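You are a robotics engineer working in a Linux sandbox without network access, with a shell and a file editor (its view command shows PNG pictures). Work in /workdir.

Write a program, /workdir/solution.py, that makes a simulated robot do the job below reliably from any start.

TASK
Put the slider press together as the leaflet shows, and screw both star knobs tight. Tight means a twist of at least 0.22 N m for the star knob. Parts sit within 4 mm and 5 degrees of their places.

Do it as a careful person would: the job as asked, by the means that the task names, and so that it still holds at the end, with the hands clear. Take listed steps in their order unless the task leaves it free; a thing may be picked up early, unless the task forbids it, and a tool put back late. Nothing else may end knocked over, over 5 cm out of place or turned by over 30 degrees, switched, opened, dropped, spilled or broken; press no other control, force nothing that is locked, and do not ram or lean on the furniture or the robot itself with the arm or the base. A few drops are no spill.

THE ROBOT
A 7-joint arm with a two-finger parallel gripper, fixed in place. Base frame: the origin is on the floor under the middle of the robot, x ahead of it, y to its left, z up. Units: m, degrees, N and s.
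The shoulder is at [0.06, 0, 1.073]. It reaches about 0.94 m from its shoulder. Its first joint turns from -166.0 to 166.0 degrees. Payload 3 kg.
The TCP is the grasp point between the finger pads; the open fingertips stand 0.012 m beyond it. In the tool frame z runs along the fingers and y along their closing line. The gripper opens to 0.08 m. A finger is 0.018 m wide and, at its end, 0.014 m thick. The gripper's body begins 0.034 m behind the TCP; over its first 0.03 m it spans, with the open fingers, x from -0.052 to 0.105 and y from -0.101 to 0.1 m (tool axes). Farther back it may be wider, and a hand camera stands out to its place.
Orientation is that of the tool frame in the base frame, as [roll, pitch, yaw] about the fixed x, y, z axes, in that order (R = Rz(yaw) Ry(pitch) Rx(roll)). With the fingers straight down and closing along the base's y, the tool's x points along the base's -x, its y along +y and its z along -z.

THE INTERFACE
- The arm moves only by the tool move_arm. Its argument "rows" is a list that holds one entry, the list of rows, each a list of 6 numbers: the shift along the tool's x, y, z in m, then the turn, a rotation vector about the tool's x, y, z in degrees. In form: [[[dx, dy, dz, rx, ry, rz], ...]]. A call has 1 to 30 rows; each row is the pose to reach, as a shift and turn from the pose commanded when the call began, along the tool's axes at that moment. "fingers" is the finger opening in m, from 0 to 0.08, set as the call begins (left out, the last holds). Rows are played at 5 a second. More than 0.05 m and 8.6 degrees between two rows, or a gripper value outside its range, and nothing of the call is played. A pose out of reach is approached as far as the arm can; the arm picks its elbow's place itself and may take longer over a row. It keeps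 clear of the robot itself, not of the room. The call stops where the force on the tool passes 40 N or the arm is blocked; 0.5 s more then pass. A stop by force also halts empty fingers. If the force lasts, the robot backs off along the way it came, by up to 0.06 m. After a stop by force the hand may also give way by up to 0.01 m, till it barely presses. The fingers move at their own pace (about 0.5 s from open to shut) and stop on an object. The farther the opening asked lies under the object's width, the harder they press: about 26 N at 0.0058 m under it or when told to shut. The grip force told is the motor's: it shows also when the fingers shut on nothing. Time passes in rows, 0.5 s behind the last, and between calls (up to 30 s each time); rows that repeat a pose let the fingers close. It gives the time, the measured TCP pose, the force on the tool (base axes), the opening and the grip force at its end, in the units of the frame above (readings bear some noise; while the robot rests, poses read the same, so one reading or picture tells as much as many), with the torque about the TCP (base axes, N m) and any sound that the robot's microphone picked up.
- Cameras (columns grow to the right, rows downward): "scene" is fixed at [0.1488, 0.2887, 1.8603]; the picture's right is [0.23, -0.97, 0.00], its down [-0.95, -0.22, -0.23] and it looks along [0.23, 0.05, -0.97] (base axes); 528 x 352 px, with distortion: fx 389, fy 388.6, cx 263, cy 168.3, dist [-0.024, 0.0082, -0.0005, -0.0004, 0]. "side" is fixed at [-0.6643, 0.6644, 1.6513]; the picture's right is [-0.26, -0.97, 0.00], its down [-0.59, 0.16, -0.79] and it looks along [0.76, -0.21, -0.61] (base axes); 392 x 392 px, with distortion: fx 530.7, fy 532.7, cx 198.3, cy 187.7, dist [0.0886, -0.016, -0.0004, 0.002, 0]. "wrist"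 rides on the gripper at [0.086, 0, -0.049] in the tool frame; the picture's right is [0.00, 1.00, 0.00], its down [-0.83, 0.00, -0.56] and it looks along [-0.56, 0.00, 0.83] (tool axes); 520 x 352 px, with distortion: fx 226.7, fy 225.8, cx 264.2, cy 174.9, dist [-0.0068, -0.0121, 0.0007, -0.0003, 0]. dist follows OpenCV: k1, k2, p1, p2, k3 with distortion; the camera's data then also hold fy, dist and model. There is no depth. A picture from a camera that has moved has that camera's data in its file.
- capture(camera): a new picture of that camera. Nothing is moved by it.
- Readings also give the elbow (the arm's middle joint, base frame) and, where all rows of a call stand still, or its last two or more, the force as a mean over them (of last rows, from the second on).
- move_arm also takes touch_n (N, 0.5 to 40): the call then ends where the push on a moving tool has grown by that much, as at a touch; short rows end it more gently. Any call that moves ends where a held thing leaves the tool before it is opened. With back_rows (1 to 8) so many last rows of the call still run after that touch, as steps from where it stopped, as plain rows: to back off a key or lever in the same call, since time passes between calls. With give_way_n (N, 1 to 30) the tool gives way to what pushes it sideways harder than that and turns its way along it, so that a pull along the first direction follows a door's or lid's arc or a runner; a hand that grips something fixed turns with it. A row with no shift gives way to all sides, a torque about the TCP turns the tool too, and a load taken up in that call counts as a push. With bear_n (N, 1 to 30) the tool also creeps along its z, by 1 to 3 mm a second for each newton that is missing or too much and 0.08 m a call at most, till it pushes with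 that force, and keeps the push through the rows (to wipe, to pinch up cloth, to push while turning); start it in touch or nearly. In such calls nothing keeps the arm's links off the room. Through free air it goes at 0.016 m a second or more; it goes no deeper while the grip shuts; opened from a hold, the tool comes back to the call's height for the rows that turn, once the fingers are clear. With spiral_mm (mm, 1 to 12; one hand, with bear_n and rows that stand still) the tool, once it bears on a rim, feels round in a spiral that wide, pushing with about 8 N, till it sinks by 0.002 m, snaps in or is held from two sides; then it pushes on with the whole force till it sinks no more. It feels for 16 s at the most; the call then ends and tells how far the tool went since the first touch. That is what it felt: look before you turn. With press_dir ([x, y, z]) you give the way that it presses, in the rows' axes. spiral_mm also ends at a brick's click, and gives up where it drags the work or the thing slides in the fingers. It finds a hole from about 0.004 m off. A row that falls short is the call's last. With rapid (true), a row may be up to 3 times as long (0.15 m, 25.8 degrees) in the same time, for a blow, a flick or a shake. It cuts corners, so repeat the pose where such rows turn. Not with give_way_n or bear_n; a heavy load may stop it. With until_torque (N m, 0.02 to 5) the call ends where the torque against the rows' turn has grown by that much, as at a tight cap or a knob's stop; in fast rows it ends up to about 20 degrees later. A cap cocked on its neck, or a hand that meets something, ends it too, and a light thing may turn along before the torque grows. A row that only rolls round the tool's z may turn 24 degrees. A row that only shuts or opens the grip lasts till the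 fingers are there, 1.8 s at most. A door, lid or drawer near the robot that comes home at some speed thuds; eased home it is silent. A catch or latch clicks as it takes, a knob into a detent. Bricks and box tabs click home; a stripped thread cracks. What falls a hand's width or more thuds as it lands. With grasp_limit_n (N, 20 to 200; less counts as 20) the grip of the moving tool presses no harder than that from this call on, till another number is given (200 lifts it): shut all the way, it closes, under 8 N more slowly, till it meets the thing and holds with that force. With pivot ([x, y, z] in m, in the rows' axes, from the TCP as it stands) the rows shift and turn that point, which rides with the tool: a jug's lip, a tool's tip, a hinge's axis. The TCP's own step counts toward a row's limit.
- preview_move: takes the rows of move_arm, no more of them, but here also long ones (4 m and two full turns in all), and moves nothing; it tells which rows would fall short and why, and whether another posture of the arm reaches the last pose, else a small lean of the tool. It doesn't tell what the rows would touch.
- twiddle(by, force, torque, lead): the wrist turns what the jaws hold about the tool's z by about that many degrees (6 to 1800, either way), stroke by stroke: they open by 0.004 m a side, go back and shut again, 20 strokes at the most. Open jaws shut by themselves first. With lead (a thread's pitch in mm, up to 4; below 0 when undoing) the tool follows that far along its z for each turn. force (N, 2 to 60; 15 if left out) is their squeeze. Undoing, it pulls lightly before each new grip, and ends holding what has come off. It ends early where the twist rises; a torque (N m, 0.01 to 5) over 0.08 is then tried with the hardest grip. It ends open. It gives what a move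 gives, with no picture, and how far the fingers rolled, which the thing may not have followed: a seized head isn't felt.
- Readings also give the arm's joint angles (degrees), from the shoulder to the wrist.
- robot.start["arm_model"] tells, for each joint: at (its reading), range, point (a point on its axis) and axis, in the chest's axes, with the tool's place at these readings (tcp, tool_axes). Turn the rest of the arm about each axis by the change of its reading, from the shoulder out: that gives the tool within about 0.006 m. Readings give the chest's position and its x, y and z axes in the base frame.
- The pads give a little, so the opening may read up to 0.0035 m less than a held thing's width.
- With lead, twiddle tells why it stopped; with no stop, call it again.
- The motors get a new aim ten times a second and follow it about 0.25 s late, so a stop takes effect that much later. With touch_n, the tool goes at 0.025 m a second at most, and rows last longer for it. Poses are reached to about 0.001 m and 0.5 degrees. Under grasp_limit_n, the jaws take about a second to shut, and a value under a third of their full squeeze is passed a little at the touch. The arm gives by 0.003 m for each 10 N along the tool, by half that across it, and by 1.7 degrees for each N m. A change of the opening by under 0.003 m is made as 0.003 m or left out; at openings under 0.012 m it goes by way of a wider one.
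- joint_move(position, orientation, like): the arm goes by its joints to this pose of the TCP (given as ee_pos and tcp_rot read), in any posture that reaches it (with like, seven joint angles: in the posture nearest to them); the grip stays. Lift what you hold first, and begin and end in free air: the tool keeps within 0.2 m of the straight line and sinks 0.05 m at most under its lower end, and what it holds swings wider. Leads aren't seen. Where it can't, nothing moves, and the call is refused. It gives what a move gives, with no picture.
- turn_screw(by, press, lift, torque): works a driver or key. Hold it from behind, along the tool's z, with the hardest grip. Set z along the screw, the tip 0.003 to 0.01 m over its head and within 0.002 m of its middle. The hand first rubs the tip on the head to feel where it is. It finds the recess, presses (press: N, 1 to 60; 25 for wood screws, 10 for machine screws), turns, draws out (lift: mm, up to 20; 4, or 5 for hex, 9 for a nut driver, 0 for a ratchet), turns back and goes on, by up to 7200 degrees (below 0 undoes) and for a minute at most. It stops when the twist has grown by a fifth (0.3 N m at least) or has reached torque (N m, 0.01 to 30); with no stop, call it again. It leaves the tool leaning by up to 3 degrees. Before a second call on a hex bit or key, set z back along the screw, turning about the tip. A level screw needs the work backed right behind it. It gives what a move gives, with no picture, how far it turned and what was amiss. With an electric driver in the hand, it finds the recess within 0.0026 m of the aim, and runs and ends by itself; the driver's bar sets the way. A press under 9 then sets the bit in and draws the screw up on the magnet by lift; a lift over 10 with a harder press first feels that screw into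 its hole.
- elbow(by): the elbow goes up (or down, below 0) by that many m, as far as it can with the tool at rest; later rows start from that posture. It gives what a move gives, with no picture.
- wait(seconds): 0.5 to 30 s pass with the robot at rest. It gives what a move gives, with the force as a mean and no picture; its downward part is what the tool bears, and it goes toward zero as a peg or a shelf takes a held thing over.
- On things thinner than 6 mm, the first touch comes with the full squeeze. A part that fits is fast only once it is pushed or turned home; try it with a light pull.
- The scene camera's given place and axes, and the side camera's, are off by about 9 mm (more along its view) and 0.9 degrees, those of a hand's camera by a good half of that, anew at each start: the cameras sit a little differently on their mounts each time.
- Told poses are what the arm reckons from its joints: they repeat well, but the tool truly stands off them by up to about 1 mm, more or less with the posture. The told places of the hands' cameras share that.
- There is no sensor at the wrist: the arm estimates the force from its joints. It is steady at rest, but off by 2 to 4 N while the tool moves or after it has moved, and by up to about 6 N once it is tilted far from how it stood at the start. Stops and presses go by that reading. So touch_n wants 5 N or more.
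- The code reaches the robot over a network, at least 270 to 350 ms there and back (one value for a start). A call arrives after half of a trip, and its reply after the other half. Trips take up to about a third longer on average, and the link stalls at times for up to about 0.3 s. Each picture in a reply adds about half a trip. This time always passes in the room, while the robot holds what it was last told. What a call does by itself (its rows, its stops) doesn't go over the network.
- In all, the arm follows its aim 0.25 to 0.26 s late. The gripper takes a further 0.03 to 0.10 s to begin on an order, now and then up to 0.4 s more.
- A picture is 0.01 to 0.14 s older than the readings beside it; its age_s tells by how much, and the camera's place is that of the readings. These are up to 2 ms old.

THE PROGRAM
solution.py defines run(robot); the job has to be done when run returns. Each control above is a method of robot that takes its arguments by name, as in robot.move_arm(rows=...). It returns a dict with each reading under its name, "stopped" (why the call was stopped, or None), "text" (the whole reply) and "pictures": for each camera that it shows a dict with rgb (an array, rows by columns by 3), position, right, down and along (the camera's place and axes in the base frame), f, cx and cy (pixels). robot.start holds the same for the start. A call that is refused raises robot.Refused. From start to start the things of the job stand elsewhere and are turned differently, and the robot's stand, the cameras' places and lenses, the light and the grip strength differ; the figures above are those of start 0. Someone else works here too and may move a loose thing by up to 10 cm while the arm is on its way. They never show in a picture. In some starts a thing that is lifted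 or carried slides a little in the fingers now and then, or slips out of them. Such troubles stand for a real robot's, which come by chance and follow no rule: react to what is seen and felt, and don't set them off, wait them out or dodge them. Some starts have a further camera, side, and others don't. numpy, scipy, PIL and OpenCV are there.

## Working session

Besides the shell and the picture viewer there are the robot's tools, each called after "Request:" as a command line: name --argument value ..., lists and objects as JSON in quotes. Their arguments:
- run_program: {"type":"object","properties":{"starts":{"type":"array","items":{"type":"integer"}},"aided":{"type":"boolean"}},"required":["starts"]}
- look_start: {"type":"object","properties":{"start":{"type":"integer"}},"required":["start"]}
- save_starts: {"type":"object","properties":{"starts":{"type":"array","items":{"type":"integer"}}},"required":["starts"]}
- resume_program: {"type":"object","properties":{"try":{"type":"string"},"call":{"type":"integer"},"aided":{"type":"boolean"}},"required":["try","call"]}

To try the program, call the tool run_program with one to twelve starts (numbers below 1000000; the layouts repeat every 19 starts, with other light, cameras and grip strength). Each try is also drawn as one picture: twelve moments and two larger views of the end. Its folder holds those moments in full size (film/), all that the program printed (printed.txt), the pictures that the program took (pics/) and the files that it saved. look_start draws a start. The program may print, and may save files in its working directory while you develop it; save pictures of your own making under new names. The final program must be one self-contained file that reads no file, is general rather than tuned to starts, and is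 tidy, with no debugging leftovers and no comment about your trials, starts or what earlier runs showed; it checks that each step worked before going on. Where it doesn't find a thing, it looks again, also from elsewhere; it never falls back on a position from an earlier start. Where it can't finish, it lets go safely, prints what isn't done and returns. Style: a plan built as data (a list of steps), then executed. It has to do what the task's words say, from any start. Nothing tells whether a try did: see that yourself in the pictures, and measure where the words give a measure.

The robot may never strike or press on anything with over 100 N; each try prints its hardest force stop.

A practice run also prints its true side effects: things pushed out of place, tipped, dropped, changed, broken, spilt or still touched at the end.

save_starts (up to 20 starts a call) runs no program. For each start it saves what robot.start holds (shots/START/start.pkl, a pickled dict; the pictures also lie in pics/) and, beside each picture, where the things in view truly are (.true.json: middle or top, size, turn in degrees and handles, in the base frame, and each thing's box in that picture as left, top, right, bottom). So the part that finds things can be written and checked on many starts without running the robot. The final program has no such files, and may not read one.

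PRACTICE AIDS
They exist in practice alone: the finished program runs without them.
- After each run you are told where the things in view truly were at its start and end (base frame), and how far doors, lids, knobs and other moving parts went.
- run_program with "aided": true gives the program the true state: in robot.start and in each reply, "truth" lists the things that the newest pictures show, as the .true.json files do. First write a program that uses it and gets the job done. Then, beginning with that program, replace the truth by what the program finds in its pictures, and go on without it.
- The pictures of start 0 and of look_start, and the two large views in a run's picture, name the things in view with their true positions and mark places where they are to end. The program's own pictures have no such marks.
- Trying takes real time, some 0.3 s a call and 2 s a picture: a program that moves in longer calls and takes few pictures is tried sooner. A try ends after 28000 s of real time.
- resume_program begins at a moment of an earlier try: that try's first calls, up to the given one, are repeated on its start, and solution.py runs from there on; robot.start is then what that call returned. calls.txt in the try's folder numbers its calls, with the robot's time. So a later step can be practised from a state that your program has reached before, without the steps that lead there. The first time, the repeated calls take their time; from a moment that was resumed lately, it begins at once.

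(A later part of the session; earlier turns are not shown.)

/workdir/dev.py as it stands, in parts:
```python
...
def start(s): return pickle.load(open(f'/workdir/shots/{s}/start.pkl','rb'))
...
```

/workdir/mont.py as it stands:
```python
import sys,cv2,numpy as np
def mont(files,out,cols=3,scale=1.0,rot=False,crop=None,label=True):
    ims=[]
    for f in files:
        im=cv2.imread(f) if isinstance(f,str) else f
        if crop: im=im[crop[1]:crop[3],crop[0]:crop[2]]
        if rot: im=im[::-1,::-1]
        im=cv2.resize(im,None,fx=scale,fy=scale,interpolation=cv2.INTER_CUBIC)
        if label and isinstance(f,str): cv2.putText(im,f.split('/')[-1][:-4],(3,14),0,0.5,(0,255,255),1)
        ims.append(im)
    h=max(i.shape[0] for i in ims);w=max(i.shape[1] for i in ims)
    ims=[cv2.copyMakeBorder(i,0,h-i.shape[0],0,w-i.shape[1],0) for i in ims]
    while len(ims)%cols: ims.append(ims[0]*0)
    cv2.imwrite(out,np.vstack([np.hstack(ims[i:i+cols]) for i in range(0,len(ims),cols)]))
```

```bash
cd /workdir && cat src/e_job.py devfoot.py build.sh dev.py tr.sh tries.py
```

```text
# ---------------------------------------------------------------- the plan

@dataclass
class Grip:
    """How a kind of part is handled (in mm): the TCP's height over its foot, its width there, how far it slides home."""
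    height: float
    width: float
    entry: float


GRIPS = {DISC: Grip(14.5, 51, 6), RING: Grip(35, 59, 12), PUNCH: Grip(42, 24, 26), SLEEVE: Grip(59, 20, 89),
         PLATE: Grip(37, 28, 27), KNOB: Grip(18, 35, 17)}


@dataclass
class Step:
    """Seat one part with its foot at this place of the base (in mm); the last of the way may be a thread."""
    kind: Kind
    seat: tuple
    thread: float = 0


PLAN = [*[Step(DISC, (*at, 18)) for at in PEGS],
        *[Step(RING, (*at, 18)) for at in PEGS],
        *[Step(PUNCH, (*at, 30)) for at in PEGS],
        *[Step(SLEEVE, (*at, 18)) for at in POSTS],
        Step(PLATE, (0, 0, 80)),
        *[Step(KNOB, (*at, 90), thread=8) for at in POSTS]]

ATTEMPTS = 3
HOVER = 0.07
TOUCH = 8
SEARCH = np.vstack([np.zeros((2, 3)), 1.8 * toward(np.arange(0, 360, 90)), 3.2 * toward(np.arange(30, 390, 60))]) * MM
PITCH = 1.25
TIGHT = 0.3
STROKE = 120


# ---------------------------------------------------------------- doing it

class Job:
    def __init__(self, robot):
        self.arm, self.bench = Arm(robot), Bench()
        self.remaining = list(PLAN)
        self.held = None

    # Moving about

    def load(self):
        """The outline of the held part as points in the tool frame."""
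        if self.held:
            foot = self.held.kind.edges[0].points * [1, 1, 0]
            return self.held.pose.outer(np.vstack([foot, foot / 2]))
        return None

    def travel(self, goal, opening=None):
        """Up, across and down to the goal, no higher than it takes to pass over everything."""
        arm, load = self.arm, self.load()
        width = arm.opening if opening is None else opening
        lowest = hand_points(width)[0] if load is None else np.vstack([hand_points(width)[0], load])
        z = max(CARRY - min((lowest @ pose.R.T)[:, 2].min() for pose in (arm.tool, goal)), goal.p[2])
        level = lambda pose: Pose(np.r_[pose.p[:2], z], pose.R)
        while z < OVERHEAD and self.bench.clearance(path(level(arm.tool), level(goal), 0.015), width, load).min() < 12 * MM:
            z += 0.01
        arm.rise(z)
        arm.go(level(goal), **({} if opening is None else {"fingers": float(opening)}))
        if z > goal.p[2] + MM:
            arm.go(goal, step=0.03)

    def look_at(self, target, swing=0, tilt=-8, distance=0.37):
        """A view of the target, the camera facing away from the robot but for the swing."""
        axes = hand_axes(heading(target - SHOULDER) + swing, tilt)
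        pose = Pose(target - axes @ (distance * CAMERA_AXIS + CAMERA_PLACE), axes)
        while self.arm.spare_reach(pose) < 0.02:
            pose = pose.moved(-0.01 * toward(heading(pose.p - SHOULDER)))
        while self.bench.clearance([pose], 0.08)[0] < 0.025:
            pose = pose.moved(0.01 * UP)
        self.travel(pose, None if self.held else 0.08)
        return self.arm.look(self.held)

    # Finding things

    def find_base(self):
        """Looks for the base where it last was, then bearing by bearing all round; returns the view that shows it."""
        bench, known = self.bench, self.bench.base
        spots = [np.r_[SHOULDER[:2], TABLE] + 0.6 * toward(bearing) for bearing in (0, 35, 70, -35, 105, -70, 18, 52)]
        for spot in ([known.pose.p] if known else []) + spots:
            view = self.look_at(spot)
            base = bench.best(BASE, [view], spot, 0.25, *((known.riders, known.pose.yaw) if known else ()))
            if base:
                bench.base = base
                return view
        raise Trouble("the base is nowhere to be seen")

    def survey(self):
        """Finds everything afresh; the first time, this also finds out how the camera sits on the hand."""
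        bench, first = self.bench, self.bench.base is None
        self.arm.rise(OVERHEAD)
        views = [self.find_base()]
        middle = bench.base.pose.p
        ahead, aside = (toward(heading(middle - SHOULDER) + angle) for angle in (0, 90))
        views += [self.look_at(middle + shift * aside) for shift in (-0.44, -0.22, 0.02, 0.22, 0.44)]
        if first:
            bench.find_fixtures(views, [LEAFLET])
            views += [self.look_at(middle, *angle) for angle in ((-80, 0, 0.26), (0, -22, 0.27), (85, 0, 0.26), (170, -20, 0.28))]
            refine([bench.base], views, mount_slack=MOUNT_SLACK, reaches=FAR)
        bench.find_fixtures(views)
        wanted = {step.kind: sum(other.kind is step.kind for other in self.remaining) for step in self.remaining}
        if self.held:
            wanted[self.held.kind] -= 1
        missing = bench.find_parts(views, wanted)
        for swing, depth in ((60, 0.08), (-50, -0.08)):
            if missing:
                views += [self.look_at(middle + shift * aside + depth * ahead, swing, -15) for shift in (-0.5, -0.25, 0, 0.25, 0.5)]
                missing = bench.find_parts(views, wanted)
        refine([bench.base, *bench.loose], views, mount_slack=MOUNT_SLACK * first, reaches=NEAR)
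        if missing:
            print("not found:", ", ".join(kind.name for kind in missing))

    # Choosing how to hold the hand

    def choose(self, tools, opening, effort=0):
        """The index and merit of the tool pose with the most room and reach to spare, for the least turning."""
        arm = self.arm
        reach = np.array([min(arm.spare_reach(tool), arm.spare_reach(tool.moved(HOVER * UP))) for tool in tools])
        usable = np.flatnonzero((reach > 6 * MM) & [roll_is_free(tool) for tool in tools])
        if not len(usable):
            return None, -np.inf
        room = self.bench.clearance([tools[k] for k in usable], opening) / MM
        roll = np.array([abs(facing_of(tools[k]) - heading(tools[k].p - SHOULDER) - 20) for k in usable])
        merit = 3 * np.minimum(room, 4) + np.minimum(room, 9) + np.minimum(reach[usable] / MM, 18) / 2 - roll / 60
        merit = np.where(room > 0.5, merit - np.broadcast_to(effort, len(tools))[usable], -np.inf)
        return usable[merit.argmax()], merit.max()

    def plan_grasp(self, part):
        """The tool pose to take the part with, tilted only where the arm would not reach otherwise."""
        grip = GRIPS[part.kind]
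        facings = part.pose.yaw + np.array([-90, 90]) if part.kind is PLATE else np.arange(0, 360, 10)
        tilts = span(36, 4) if self.arm.spare_reach(Pose(part.pose.p, FINGERS_DOWN)) < 0.05 else [0]
        options, tools = grid(facings, tilts), []
        for facing, tilt in options:
            height = grip.height + (part.kind is DISC) * 9 * abs(np.sin(np.radians(tilt)))
            tools.append(Pose(part.pose.p + height * MM * UP, hand_axes(facing, tilt)))
        self.bench.loose.remove(part)
        k, merit = self.choose(tools, (grip.width + 14) * MM, abs(options[:, 1]) / 4)
        self.bench.loose.append(part)
        return (tools[k], merit) if merit > -np.inf else (None, merit)

    def plan_release(self, places, yaw=0.0):
        """The tool pose that stands the held part upright at the best of these places."""
        kind = self.held.kind
        yaws = yaw + (np.array([0, 180]) if kind is PLATE else np.arange(0, 360, 10))
        goals = [upright(*place, angle) for place in places for angle in yaws]
        k, merit = self.choose([goal @ self.held.pose.inverse() for goal in goals], (GRIPS[kind].width + 9) * MM)
        return goals[k] if merit > -np.inf else None

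    # Taking a part

    def fetch(self, kind):
        """Takes a part of this kind into the hand."""
        arm, bench, grip = self.arm, self.bench, GRIPS[kind]
        plans = [(*self.plan_grasp(part), part) for part in bench.parts(kind)]
        grasp, _, part = max(plans, key=lambda plan: plan[1], default=(None, 0, None))
        if grasp is None:
            raise Trouble(f"no {kind.name} can be reached" if plans else f"no {kind.name} is in sight")
        planned = part.pose
        self.travel(grasp.moved(HOVER * UP), (grip.width + 14) * MM)
        view = arm.look()
        if not bench.confirm(part, [view]) or np.linalg.norm(part.pose.p - planned.p) > 5 * MM or bench.something_moved(view):
            raise Trouble("something has been moved")
        grasp = (part.pose @ planned.inverse() @ grasp) if kind is PLATE else grasp.moved(part.pose.p - planned.p)
        arm.go(grasp.moved(0.035 * UP), step=0.015, touch_n=TOUCH + 4)
        arm.go(grasp, step=0.005, touch_n=TOUCH + 4)
        arm.grip(0)
        if abs(arm.opening / MM - grip.width) > 3:
            raise Trouble(f"the fingers did not close on the {kind.name}")
        bench.loose.remove(part)
        self.held = Thing(kind, arm.tool.inverse() @ part.pose)
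        self.held.pose.p[1] = 0

    def check_hold(self):
        """Looks how the part lies in the fingers; returns the view and the part as it stands in the room."""
        view, kind = self.arm.look(), self.held.kind
        if not self.holding():
            raise Trouble(f"the {kind.name} is no longer held right")
        believed = view.tool @ self.held.pose
        part = Thing(kind, believed)
        settle_in_hand(part, view)
        change = believed.inverse() @ part.pose
        if kind is PLATE or np.linalg.norm(change.p) > 2.2 * MM or change.lean > 3:
            self.held.pose = view.tool.inverse() @ part.pose
        return view, Thing(kind, view.tool @ self.held.pose)

    def holding(self):
        return self.held and abs(self.arm.opening / MM - GRIPS[self.held.kind].width) < 4

    # Seating it

    def tool_at(self, goal, height=0.0):
        """The tool pose that puts the held part this far over the goal."""
        return (goal @ self.held.pose.inverse()).moved(height * UP)

    def lower(self, on_base, entry, slack):
        """Lowers the held part by touch to its pose on the base, feeling round where it catches."""
        arm, bench = self.arm, self.bench
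        for shift in SEARCH:
            arm.go(self.tool_at(bench.base.pose @ on_base, entry + 18 * MM), step=0.02)
            view, part = self.check_hold()
            refine([bench.base], [view], [part, *bench.loose], ON_TABLE / 30)
            goal = (bench.base.pose @ on_base).moved(shift)
            arm.go(self.tool_at(goal, entry + 12 * MM), step=0.01)
            arm.go(self.tool_at(goal, entry + 3 * MM), step=0.01)
            arm.move(self.tool_at(goal, -4 * MM), step=3.5 * MM, touch_n=TOUCH)
            error = goal.inverse() @ self.check_hold()[1].pose
            if abs(error.p[2]) < slack and np.linalg.norm(error.p[:2]) < 4 * MM and error.lean < 5:
                return
            arm.rise(self.tool_at(goal, entry + 12 * MM).p[2])
        raise Trouble(f"the {self.held.kind.name} does not go home")

    def let_go(self):
        width, self.held = GRIPS[self.held.kind].width, None
        self.arm.grip((width + 9) * MM)

    def seat(self, step):
        """Carries the held part to its seat on the base and lets it go there."""
        arm, bench, grip = self.arm, self.bench, GRIPS[step.kind]
        seat = np.array(step.seat) * MM
        goal = self.plan_release([bench.base.pose.outer(seat)], bench.base.pose.yaw)
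        if goal is None:
            raise Trouble(f"there is no room to seat the {step.kind.name} as it is held")
        on_base = bench.base.pose.inverse() @ goal
        self.travel(self.tool_at(goal, max(grip.entry * MM + 0.025, CARRY - goal.p[2])))
        view, part = self.check_hold()
        if not bench.confirm(bench.base, [view], [part], ON_TABLE / 20):
            raise Trouble("the base has been moved")
        self.lower(on_base.moved(step.thread * MM * UP), (grip.entry - step.thread) * MM, (5 if step.thread else 2.5) * MM)
        if step.thread:
            self.screw(bench.base.pose.outer(seat))
        else:
            self.let_go()
        bench.base.riders.append(Thing(step.kind, on_base))
        arm.rise(arm.tool.p[2] + HOVER)
        view = arm.look()
        bench.confirm(bench.base, [view], slack=ON_TABLE / 20)

    def screw(self, seat):
        """Turns the knob down stroke by stroke, within a range of facings in which the hand has room."""
        arm, width = self.arm, GRIPS[KNOB].width
        grip_point = np.r_[seat[:2], arm.tool.p[2]]
        sweeps = [[Pose(seat + GRIPS[KNOB].height * MM * UP, hand_axes(start - angle)) for angle in range(0, STROKE + 1, 15)]
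                  for start in range(0, 360, 10)]
        sweeps = [sweep for sweep in sweeps if all(map(roll_is_free, sweep))]
        rooms = [min(self.bench.clearance(sweep, (width + 20) * MM).min(), 0.02) for sweep in sweeps]
        start = sweeps[np.argmax(rooms)][0]
        self.let_go()
        for _ in range(30):
            arm.go(Pose(np.r_[seat[:2], grip_point[2]], start.R))
            stopped = arm.twiddle(by=STROKE, lead=PITCH, torque=TIGHT, force=30)
            grip_point[2] = max(grip_point[2] - PITCH * MM * STROKE / 360, start.p[2] - MM)
            if stopped:
                return
        raise Trouble("the knob does not come tight")

    def recover(self):
        """Gets the hand clear after trouble and takes stock anew."""
        if not self.holding():
            self.held = None
            self.arm.grip(min(self.arm.opening + 8 * MM, 0.08))
        self.survey()

    def work(self):
        self.survey()
        while self.remaining:
            step = self.remaining[0]
            for attempt in range(ATTEMPTS):
                try:
                    if attempt:
                        self.recover()
                    if not self.held:
                        self.fetch(step.kind)
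                    self.seat(step)
                    break
                except Trouble as trouble:
                    print(f"{step.kind.name}: {trouble}")
            else:
                raise Trouble("giving up")
            self.remaining.pop(0)
        self.arm.rise(OVERHEAD)


def run(robot):
    try:
        Job(robot).work()
    except Trouble as trouble:
        print("not done:", trouble)


# ======== development logging (not part of the final program)
import pickle as _pk, sys as _sys, time as _time
_LOG=[];_TR=open('trace.txt','w') if __name__!='x' else None
def _w(*a):
    print(*a,file=_TR,flush=True)
def _chain():
    f=_sys._getframe(2);n=[]
    while f and f.f_code.co_name not in('run','_run0','work'): n.append(f.f_code.co_name);f=f.f_back
    return '/'.join(x for x in n[::-1] if x[0]!='<')
def _r(a,k=1): return np.round(np.array(a,float),k).tolist()
class _Rob:
    def __init__(s,r): s.r=r;s.start=r.start;s.Refused=r.Refused;s.n=0
    def __getattr__(s,name):
        def call(**kw):
            s.n+=1;l=getattr(s.r,name)(**kw);c=_chain()
            if name=='capture': s.cap=l;_w('#%d %s capture'%(s.n,c));return l
            k={a:(b if a!='rows' else '%d:%s'%(len(b[0]),_r(np.array(b[0][-1])*[1000,1000,1000,1,1,1]))) for a,b in kw.items()}
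            _w('#%d t%.0f %s %s %s -> %s %s F%s T%s w%.1f g%.0f j%s %s %s'%(s.n,l['time'],c,name,k,_r(np.array(l['ee_pos'])*1000),l['tcp_rot'],l['contact_force'],l['ft_torque'],l['grip_width']*1000,l['gripper_force'],_r(l['joint angles'],0),l['stopped'] or '',{a:b for a,b in l.items() if a in('fingers rolled','strokes') or 'reach' in a or 'sound' in a or 'heard' in a} or ''))
            return l
        return call
_look=Arm.look
def _dump(t): return t and (t.kind.name,t.pose.p.copy(),t.pose.R.copy(),[_dump(r) for r in t.riders])
def look(self,*a):
    v=_look(self,*a);j=_JOB[0];l=self.reading
    p=dict(self.robot.cap['pictures']['wrist'])
    _LOG.append(dict(tag=_chain(),n=self.robot.n,ee=v.tool.p,rot=l['tcp_rot'],w=l['grip_width'],pic=p,mount=(self.rig.mount.p,self.rig.mount.R),tints=list(self.rig.table_tints),things=[_dump(t) for t in j.bench.things],held=_dump(j.held),truth=self.robot.cap.get('truth')))
    return v
Arm.look=look
_conf=Bench.confirm
def confirm(self,thing,views,*a,**k):
    p=thing.pose;ok=_conf(self,thing,views,*a,**k)
    _w('   confirm',thing.kind.name,ok,'d',_r((thing.pose.p-p.p)*1000,2),'yaw %.2f'%(thing.pose.yaw-p.yaw),'at',_r(thing.pose.p*1000),'ev %.2f'%outline_fit(thing,views,[*self.things,*(a[0] if a else ())]));return ok
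Bench.confirm=confirm
_sh=settle_in_hand
def settle_in_hand(part,view):
    h=view.tool.inverse()@part.pose;_sh(part,view);n=view.tool.inverse()@part.pose
    T=[t for t in (_LOG[-1]['truth'] or []) if t['name'].split()[-1]==part.kind.name.split()[-1]];tr=''
    if T:
        t=min(T,key=lambda t:np.linalg.norm(t['centre']-view.tool.p));mid=part.pose.outer(np.array([0,0,max(b.high if np.ndim(b.high)==0 else b.high[2] for b in part.kind.bodies)/2]))
        tr='truth-est %s tilt %s/%.1f'%(_r((t['centre']-mid)@view.tool.R*1000),t['tilt'],part.pose.lean)
    d=n.p-h.p;r=Rotation.from_matrix(n.R@h.R.T).as_rotvec(degrees=True)
    _w('   hold',part.kind.name,'was',_r(h.p*1000),'d',_r(d*1000),'rot',_r(r),'ev %.2f'%outline_fit(part,[view]),tr,'SLID' if np.linalg.norm(d)>.0022 or np.linalg.norm(r)>3 else '')
_ti=Trouble.__init__
def _tinit(self,*a):
    _ti(self,*a);_w('!!! TROUBLE',*a)
Trouble.__init__=_tinit
_JOB=[None];_ji=Job.__init__
def __init__(self,robot): _ji(self,robot);_JOB[0]=self
Job.__init__=__init__
_run0=run
def run(robot):
    try: _run0(_Rob(robot))
    finally: _pk.dump(_LOG,open('log.pkl','wb'))
#!/bin/sh
cd /workdir; cat src/[a-z]_*.py > sol.py; cat sol.py devfoot.py > solution.py
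import pickle,sys,cv2,json,numpy as np
from mont import mont
np.set_printoptions(precision=2,suppress=True,linewidth=170)
def log(s): return pickle.load(open('/workdir/runs/%s_start%d/log.pkl'%('010' if s<10 else '011',s),'rb'))
def start(s): return pickle.load(open(f'/workdir/shots/{s}/start.pkl','rb'))
def truth(s):
    import glob
    out=[]
    for f in glob.glob(f'/workdir/shots/{s}/pics/*.true.json'):
        for t in json.load(open(f))['things']:
            if not any(o['name']==t['name'] and np.allclose(o['centre'],t['centre'],atol=.003) for o in out): out.append(t)
    return out
import sol as S
from sol import *
KINDS={'press base':BASE,'floor disc':DISC,'mould ring':RING,'patty punch':PUNCH,'spacer sleeve':SLEEVE,'pressure plate':PLATE}
def tool(l): return Pose(np.array(l['ee']),turn('xyz',l['rot']))
def views(L,mount=None):
    rig=Rig(mount or Pose());return [View(l['pic'],tool(l),l['w'],rig) for l in L]
def true_things(s): return [Thing(KINDS[t['name']],upright(*t['centre'][:2],t['foot_top_z'][0],t['yaw'])) for t in truth(s) if t['name'] in KINDS]
def mvec(m): return np.r_[m.p*1000,np.degrees(Rotation.from_matrix(m.R).as_rotvec())]
def draw(v,things,sc=3,box=None,gain=1.3,rot=True):
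    im=cv2.resize((255*(v.rgb[...,::-1]/255)**(1/gain)).astype(np.uint8),None,fx=sc,fy=sc,interpolation=cv2.INTER_CUBIC)
    for t in things:
        P,n=t.outline(v,things)
        for u in v.project(P): cv2.circle(im,tuple(int(x) for x in ((u+.5)*sc-.5)*16),14,(0,255,0),-1,cv2.LINE_AA,4)
    if box is not None:
        c,h=box;u=(v.project(np.array(c))*sc).astype(int);h*=sc
        im=cv2.copyMakeBorder(im,2000,2000,2000,2000,0);u=np.clip(u,-1000,3000)+2000;im=im[u[1]-h:u[1]+h,u[0]-h:u[0]+h]
    return im[::-1,::-1].copy() if rot else im
def cal(s):
    M=pickle.load(open('/workdir/cal.pkl','rb'));KN={k.name:k for k in KINDS.values()}
    return views(log(s),Pose(M[s][0],M[s][1])),[Thing(KN[n],Pose(p,R)) for n,p,R in M[s][2]]
ALLK={k.name:k for k in (BASE,DISC,RING,PUNCH,SLEEVE,PLATE,KNOB,GREY_TRAY,TEAL_TRAY,LEAFLET)}
def undump(d): return d and Thing(ALLK[d[0]],Pose(d[1].copy(),d[2].copy()),[undump(r) for r in d[3]])
def rlog(name): return pickle.load(open(f'/workdir/runs/{name}/log.pkl','rb'))
def lview(l):
    rig=Rig(Pose(*l['mount']),list(l['tints']));v=View(l['pic'],tool(l),l['w'],rig)
    T=[undump(d) for d in l['things']];h=undump(l['held'])
    if h: h.pose=v.tool@h.pose
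    return v,T,h
def sheetof(name,sel,out,sc=1,cols=3,marks=True):
    L=[l for l in rlog(name) if sel(l)];ims=[]
    for l in L:
        v,T,h=lview(l);im=draw(v,(T+([h] if h else [])) if marks else [],sc)
        cv2.putText(im,'%d %s'%(l['n'],l['tag'][:30]),(4,16),0,.5,(0,255,255),1);ims.append(im)
    while len(ims)%cols: ims.append(0*ims[0])
    cv2.imwrite(out,np.vstack([np.hstack(ims[i:i+cols]) for i in range(0,len(ims),cols)]))
def show(pairs,out='v/a.png',sc=1.25,cols=2,marks=True):
    ims=[];cache={}
    for name,n in pairs:
        L=cache.setdefault(name,None) or rlog(name);cache[name]=L
        l=[l for l in L if l['n']>=n][0]
        v,T,h=lview(l);im=draw(v,(T+([h] if h else [])) if marks else [],2);im=cv2.resize(im,None,fx=sc/2,fy=sc/2,interpolation=cv2.INTER_AREA)
        cv2.putText(im,'%s #%d %s'%(name,l['n'],l['tag'][:24]),(4,16),0,.5,(0,255,255),1);ims.append(im)
    while len(ims)%cols: ims.append(0*ims[0])
    cv2.imwrite(out,np.vstack([np.hstack(ims[i:i+cols]) for i in range(0,len(ims),cols)]))
#!/bin/sh
# tr.sh run from to : compact trace
awk -v a=$2 -v b=$3 '/^#/{n=substr($1,2)+0} n>=a&&n<=b' runs/$1/trace.txt | sed -e "s/move_arm //; s/{'rows': //; s/\.0\([],]\)/\1/g; s/, /,/g; s/\/go\/move//; s/ T\[[^]]*\]//; s/the commanded pose is now the measured one//; s/look\/look capture/LOOK/" | cut -c1-${4:-210}
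import glob,re,sys
for f in sorted(glob.glob('runs/%s*/trace.txt'%sys.argv[1])):
    out=[];n=0;k='?';z=[]
    for l in open(f):
        if l.startswith('   hold'): k=l.split()[1][:2]+l.split()[2][:1].replace('w','')
        if 'lower/move' in l: n+=1
        if 'let_go' in l and n: out.append('%s%d'%(k,n) if n>1 else '.');n=0
        if 'TROUBLE' in l: out.append('[!%s%d]'%(k,n));n=0
    print(f[5:-10],' '.join(out))
```

```bash
cd /workdir && python -c "
from dev import *
s=start(0);m=s['arm_model'];print({k:np.round(v,3).tolist() for k,v in m.items() if k in('at','range','point','tcp')})
"; grep -l -E "left the tool|thud" runs/01[45]*/trace.txt; grep -h -B3 -E "left the tool|thud" runs/01[45]*/trace.txt | cut -c1-260; grep -h twiddle runs/017*/trace.txt | cut -c1-330; nproc; free -g
```

```text
{'at': [-5.1, -33.97, -0.78, 158.85, -0.52, 55.08, -5.5], 'range': [[-164.0, 164.0], [-99.0, 99.0], [-164.0, 164.0], [6.0, 174.0], [-164.0, 164.0], [-33.0, 179.0], [-209.0, 119.0]], 'point': [[0.06, 0.0, 0.0], [0.06, 0.0, 0.0], [-0.116, 0.016, 0.262], [-0.048, 0.008, 0.308], [0.313, -0.027, 0.156], [0.313, -0.027, 0.156], [0.4, -0.035, 0.049]], 'tcp': [0.4, -0.035, -0.051]}
runs/015_start1/trace.txt
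runs/015_start4/trace.txt
runs/015_start6/trace.txt
runs/015_start9/trace.txt
#94 t162 fetch/go/move move_arm {'rows': '8:[-0.3, 0.1, 35.5, 0.2, 0.1, -0.1]', 'touch_n': 12} -> [16.9, 665.3, 758.1] [-179.7, -0.1, -130.1] F[-0.8, -1.8, 1.5] T[0.18, -0.15, -0.09] w65.4 g0 j[83.0, 48.0, 11.0, 97.0, -14.0, 37.0, 52.0]  
#95 t169 fetch/grip move_arm {'rows': '3:[0.0, 0.0, 0.0, 0.0, 0.0, 0.0]', 'fingers': 0.0} -> [16.8, 665.1, 758.5] [-179.6, 0.0, -130.7] F[-0.7, -2.2, 1.2] T[0.11, -0.01, -0.06] w53.0 g45 j[84.0, 48.0, 11.0, 97.0, -14.0, 37.0, 53.0]  
#96 t171 seat/travel/rise/go/move move_arm {'rows': '5:[0.0, -0.8, -121.0, 0.0, 0.0, -0.0]'} -> [16.6, 665.4, 878.0] [-179.7, -0.3, -130.0] F[-0.9, -1.1, -3.9] T[0.01, 0.04, -0.03] w53.0 g45 j[81.0, 35.0, 14.0, 99.0, -11.0, 48.0, 50.0]  
#97 t173 seat/travel/go/move move_arm {'rows': '9:[-86.6, -355.8, -0.1, 0.2, -0.5, -31.1]'} -> [344.1, 502.3, 880.9] [-179.5, 0.4, -98.8] F[0.1, 1.2, -0.2] T[-0.15, -0.05, 0.04] w0.0 g35 j[45.0, 21.0, 15.0, 122.0, -9.0, 38.0, -14.0]  {'heard': 'thud'}
--
#67 t129 fetch/go/move move_arm {'rows': '3:[0.2, 0.2, 35.0, -0.0, -0.2, 0.1]', 'touch_n': 12} -> [151.4, 632.0, 792.7] [-180.0, 0.2, -80.0] F[-2.7, -0.1, -0.9] T[0.01, -0.41, 0.0] w64.8 g0 j[56.0, 43.0, 27.0, 105.0, -30.0, 39.0, 0.0]  
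#68 t131 fetch/go/move move_arm {'rows': '7:[0.6, -0.4, 34.6, -0.0, 0.2, 0.0]', 'touch_n': 12} -> [152.4, 630.7, 758.5] [-180.0, 0.2, -80.0] F[-0.9, -0.7, -0.6] T[0.05, -0.27, -0.07] w64.8 g0 j[57.0, 47.0, 25.0, 104.0, -32.0, 36.0, 2.0]  
#69 t133 fetch/grip move_arm {'rows': '3:[0.0, 0.0, 0.0, 0.0, 0.0, 0.0]', 'fingers': 0.0} -> [152.4, 630.7, 758.5] [-180.0, 0.2, -80.0] F[-1.0, -0.6, -0.8] T[0.07, -0.28, -0.06] w50.8 g31 j[57.0, 47.0, 25.0, 104.0, -32.0, 36.0, 2.0]  
#70 t134 seat/travel/rise/go/move move_arm {'rows': '5:[-0.4, 0.0, -121.0, -0.0, 0.0, 0.0]'} -> [152.2, 631.6, 848.9] [-179.9, 0.0, -80.0] F[-1.6, -0.1, 0.5] T[0.08, -0.21, -0.04] w0.0 g20 j[53.0, 37.0, 31.0, 106.0, -26.0, 44.0, -2.0] stopped in row 4: the hel
!!! TROUBLE stopped in row 4: the held thing left the tool; the commanded pose is now the measured one
--
#191 t323 fetch/go/move move_arm {'rows': '7:[0.5, -0.4, 35.0, -0.0, 0.3, -0.2]', 'touch_n': 12} -> [570.1, 186.3, 786.1] [180.0, 0.3, -140.2] F[0.1, 0.6, 1.3] T[-0.2, -0.03, -0.17] w38.2 g0 j[4.0, 30.0, 14.0, 127.0, -16.0, 24.0, -8.0]  
#192 t325 fetch/grip move_arm {'rows': '3:[0.0, 0.0, 0.0, 0.0, 0.0, 0.0]', 'fingers': 0.0} -> [570.2, 186.4, 786.3] [-179.7, 0.0, -140.2] F[0.1, 1.0, 1.3] T[-0.24, -0.1, -0.13] w23.3 g26 j[5.0, 30.0, 14.0, 127.0, -17.0, 25.0, -8.0]  
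#193 t327 seat/travel/rise/go/move move_arm {'rows': '5:[0.0, -0.6, -121.0, 0.0, 0.0, 0.0]'} -> [571.1, 186.1, 906.8] [-180.0, -0.2, -140.1] F[0.3, 1.2, -0.5] T[-0.25, -0.12, -0.06] w23.3 g26 j[0.0, 14.0, 20.0, 128.0, -8.0, 39.0, -15.0]  
#194 t329 seat/travel/go/move move_arm {'rows': '7:[-138.7, 277.9, -1.0, 0.3, -0.3, -28.9]'} -> [523.9, 383.9, 907.5] [-179.6, -0.1, -121.0] F[-0.2, 1.0, 0.1] T[-0.17, 0.04, -0.1] w0.0 g20 j[15.0, 23.0, 26.0, 115.0, -15.0, 44.0, -9.0] stopped in row 5: the hel
!!! TROUBLE stopped in row 5: the held thing left the tool; the commanded pose is now the measured one
--
#222 t379 fetch/go/move move_arm {'rows': '3:[-1.1, 0.1, 34.5, -0.2, 0.2, -0.2]', 'touch_n': 12} -> [487.3, 659.7, 821.3] [179.7, 0.3, -99.6] F[0.0, -0.6, -1.3] T[-0.08, -0.16, 0.02] w38.2 g0 j[48.0, 65.0, 17.0, 54.0, -17.0, 63.0, -17.0]  
#223 t382 fetch/go/move move_arm {'rows': '8:[0.0, 0.8, 35.6, 0.3, 0.3, 0.4]', 'touch_n': 12} -> [485.5, 660.0, 784.8] [180.0, 0.0, -100.0] F[2.8, 0.1, 0.7] T[-0.01, 0.11, 0.12] w38.2 g0 j[49.0, 69.0, 16.0, 52.0, -18.0, 61.0, -17.0]  
#224 t383 fetch/grip move_arm {'rows': '3:[0.0, 0.0, 0.0, 0.0, 0.0, 0.0]', 'fingers': 0.0} -> [485.6, 660.0, 784.8] [-180.0, 0.0, -100.5] F[3.3, 0.3, 0.7] T[0.0, 0.14, 0.14] w23.1 g35 j[49.0, 69.0, 16.0, 52.0, -18.0, 61.0, -16.0]  
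#225 t385 seat/travel/rise/go/move move_arm {'rows': '5:[0.0, 0.0, -121.0, 0.0, 0.0, 0.0]'} -> [485.7, 660.1, 895.6] [-180.0, 0.0, -100.5] F[1.7, 0.2, -1.0] T[-0.14, 0.15, -0.1] w0.0 g26 j[48.0, 59.0, 18.0, 55.0, -16.0, 68.0, -16.0] stopped in row 5: the held 
!!! TROUBLE stopped in row 5: the held thing left the tool; the commanded pose is now the measured one
2
               total        used        free      shared  buff/cache   available
Mem:               3           0           3           0           0           3
Swap:              0           0           0grep: runs/017*/trace.txt: No such file or directory
```

View /workdir/start0/pics/000_scene.png

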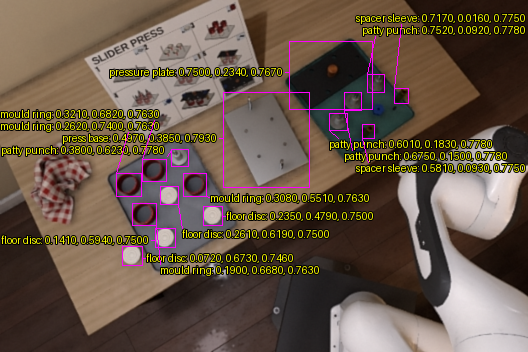

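```bash
cd /workdir && ls runs | tail -8; for d in runs/016* runs/017*; do echo $d; ls $d; grep -i -h -E "twiddle|rolled" $d/printed.txt | cut -c1-400 | head -8; done; cat probe.py | head -40
```

```text
015_start2
015_start4
015_start5
015_start6
015_start7
015_start9
016_start0
017_start7
runs/016_start0
calls.txt
film
film.png
pics
printed.txt
solution.py
runs/017_start7
calls.txt
film
film.png
printed.txt
solution.py

def run(robot):
    for k in range(4):
        l=robot.twiddle(by=1800,lead=1.25,torque=0.3,force=30)
        print(l['time'],l['ee_pos'],l['tcp_rot'],np.round(l['joint angles']),l['stopped'],l.get('fingers rolled'),l.get('strokes'),l['grip_width'])
```

```bash
cd /workdir && cat runs/017_start7/printed.txt; ./tr.sh 015_start7 466 474
```

```text
981.3 [0.2742, 0.4279, 0.8514] [179.8, 0.1, 149.1] [ 48.  12.  14. 142.  -7.  26.  99.] None 1030.0 7 0.0544
1042.8 [0.2742, 0.4272, 0.8479] [180.0, 0.0, 148.9] [ 50.  13.  12. 142.  -6.  26.  99.] None 900.0 6 0.0544
1077.3 [0.2742, 0.4272, 0.8473] [-180.0, -0.1, -62.2] [ 26.  16.  35. 141. -20.  28. -40.] the twist at the wrist rose to the torque asked for 259.0 4 0.0546
1089.3 [0.2742, 0.4272, 0.8473] [-180.0, -0.2, -63.5] [ 26.  16.  35. 141. -20.  28. -39.] the twist at the wrist rose to the torque asked for 1.0 2 0.0525
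#466 t911 seat/lower '1:[-2.1,0.9,5.5,-0.2,0.2,-0.2]'} -> [276.2,429.2,877.2] [179.6,-0.2,-94.7] F[0.8,0.6,0.4] w34.4 g26 j[20,12,42,141,-14,32,-12]  
#467 t912 seat/lower '1:[0.2,-0.1,9.6,0.4,-0.2,-0.1]'} -> [275.7,428.8,867.3] [-179.8,0.3,-94.3] F[0.8,0.7,1.5] w34.4 g26 j[21,13,40,141,-17,30,-10]  
#468 t914 seat/lower/move '5:[-0.1,-0.5,15.7,-0.2,0.3,0.3]','touch_n': 8} -> [275,428.7,855] [-179.9,0,-94.6] F[-2.7,2.2,-1.1] w34.4 g26 j[22,15,39,141,-20,29,-8] stopped in row 5: the force on the tool changed
#469 seat/lower/check_hold/LOOK
   hold star knob was [-0.3,-0,17.8] d [1.1,-0.1,-1.4] rot [0,-0.4,-0.8] ev 0.70  
#470 t917 seat/screw/let_go/grip '3:[0,0,0,0,0,0]','fingers': 0.044} -> [275,428.7,855] [-179.9,-0.1,-94.6] F[1,2.3,-1] w44.3 g0 j[22,15,39,141,-20,29,-8]  
#471 t918 seat/screw '2:[1.1,-1.3,0,-0.1,-0.1,-14.6]'} -> [277.7,428.5,855] [179.7,0.1,-80] F[0.9,1.6,0.7] w44.3 g0 j[19,16,41,140,-21,29,-22]  
#472 t926 seat/screw/twiddle twiddle {'by': 120,'lead': 1.25,'torque': 0.3,'force': 30} -> [274.3,428.4,855.6] [179.7,-0.1,160] F[0.9,-0.5,-0.8] w54.4 g0 j[40,12,22,142,-10,27,90]  {'fingers rolled': 120,'strok
#473 t930 seat/screw '16:[-2.1,-0.2,1,0.3,0.3,-120]'} -> [275.7,427.7,855] [180,-0.1,-80.1] F[-0.2,1.6,1.8] w54.4 g0 j[21,15,40,141,-20,29,-22]  
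#474 t937 seat/screw/twiddle twiddle {'by': 120,'lead': 1.25,'torque': 0.3,'force': 30} -> [273.8,428.3,854.6] [179.9,-0.1,159.9] F[0.4,1.2,0.2] w54.4 g0 j[41,12,21,142,-9,27,90]  {'fingers rolled': 120,'stroke
```

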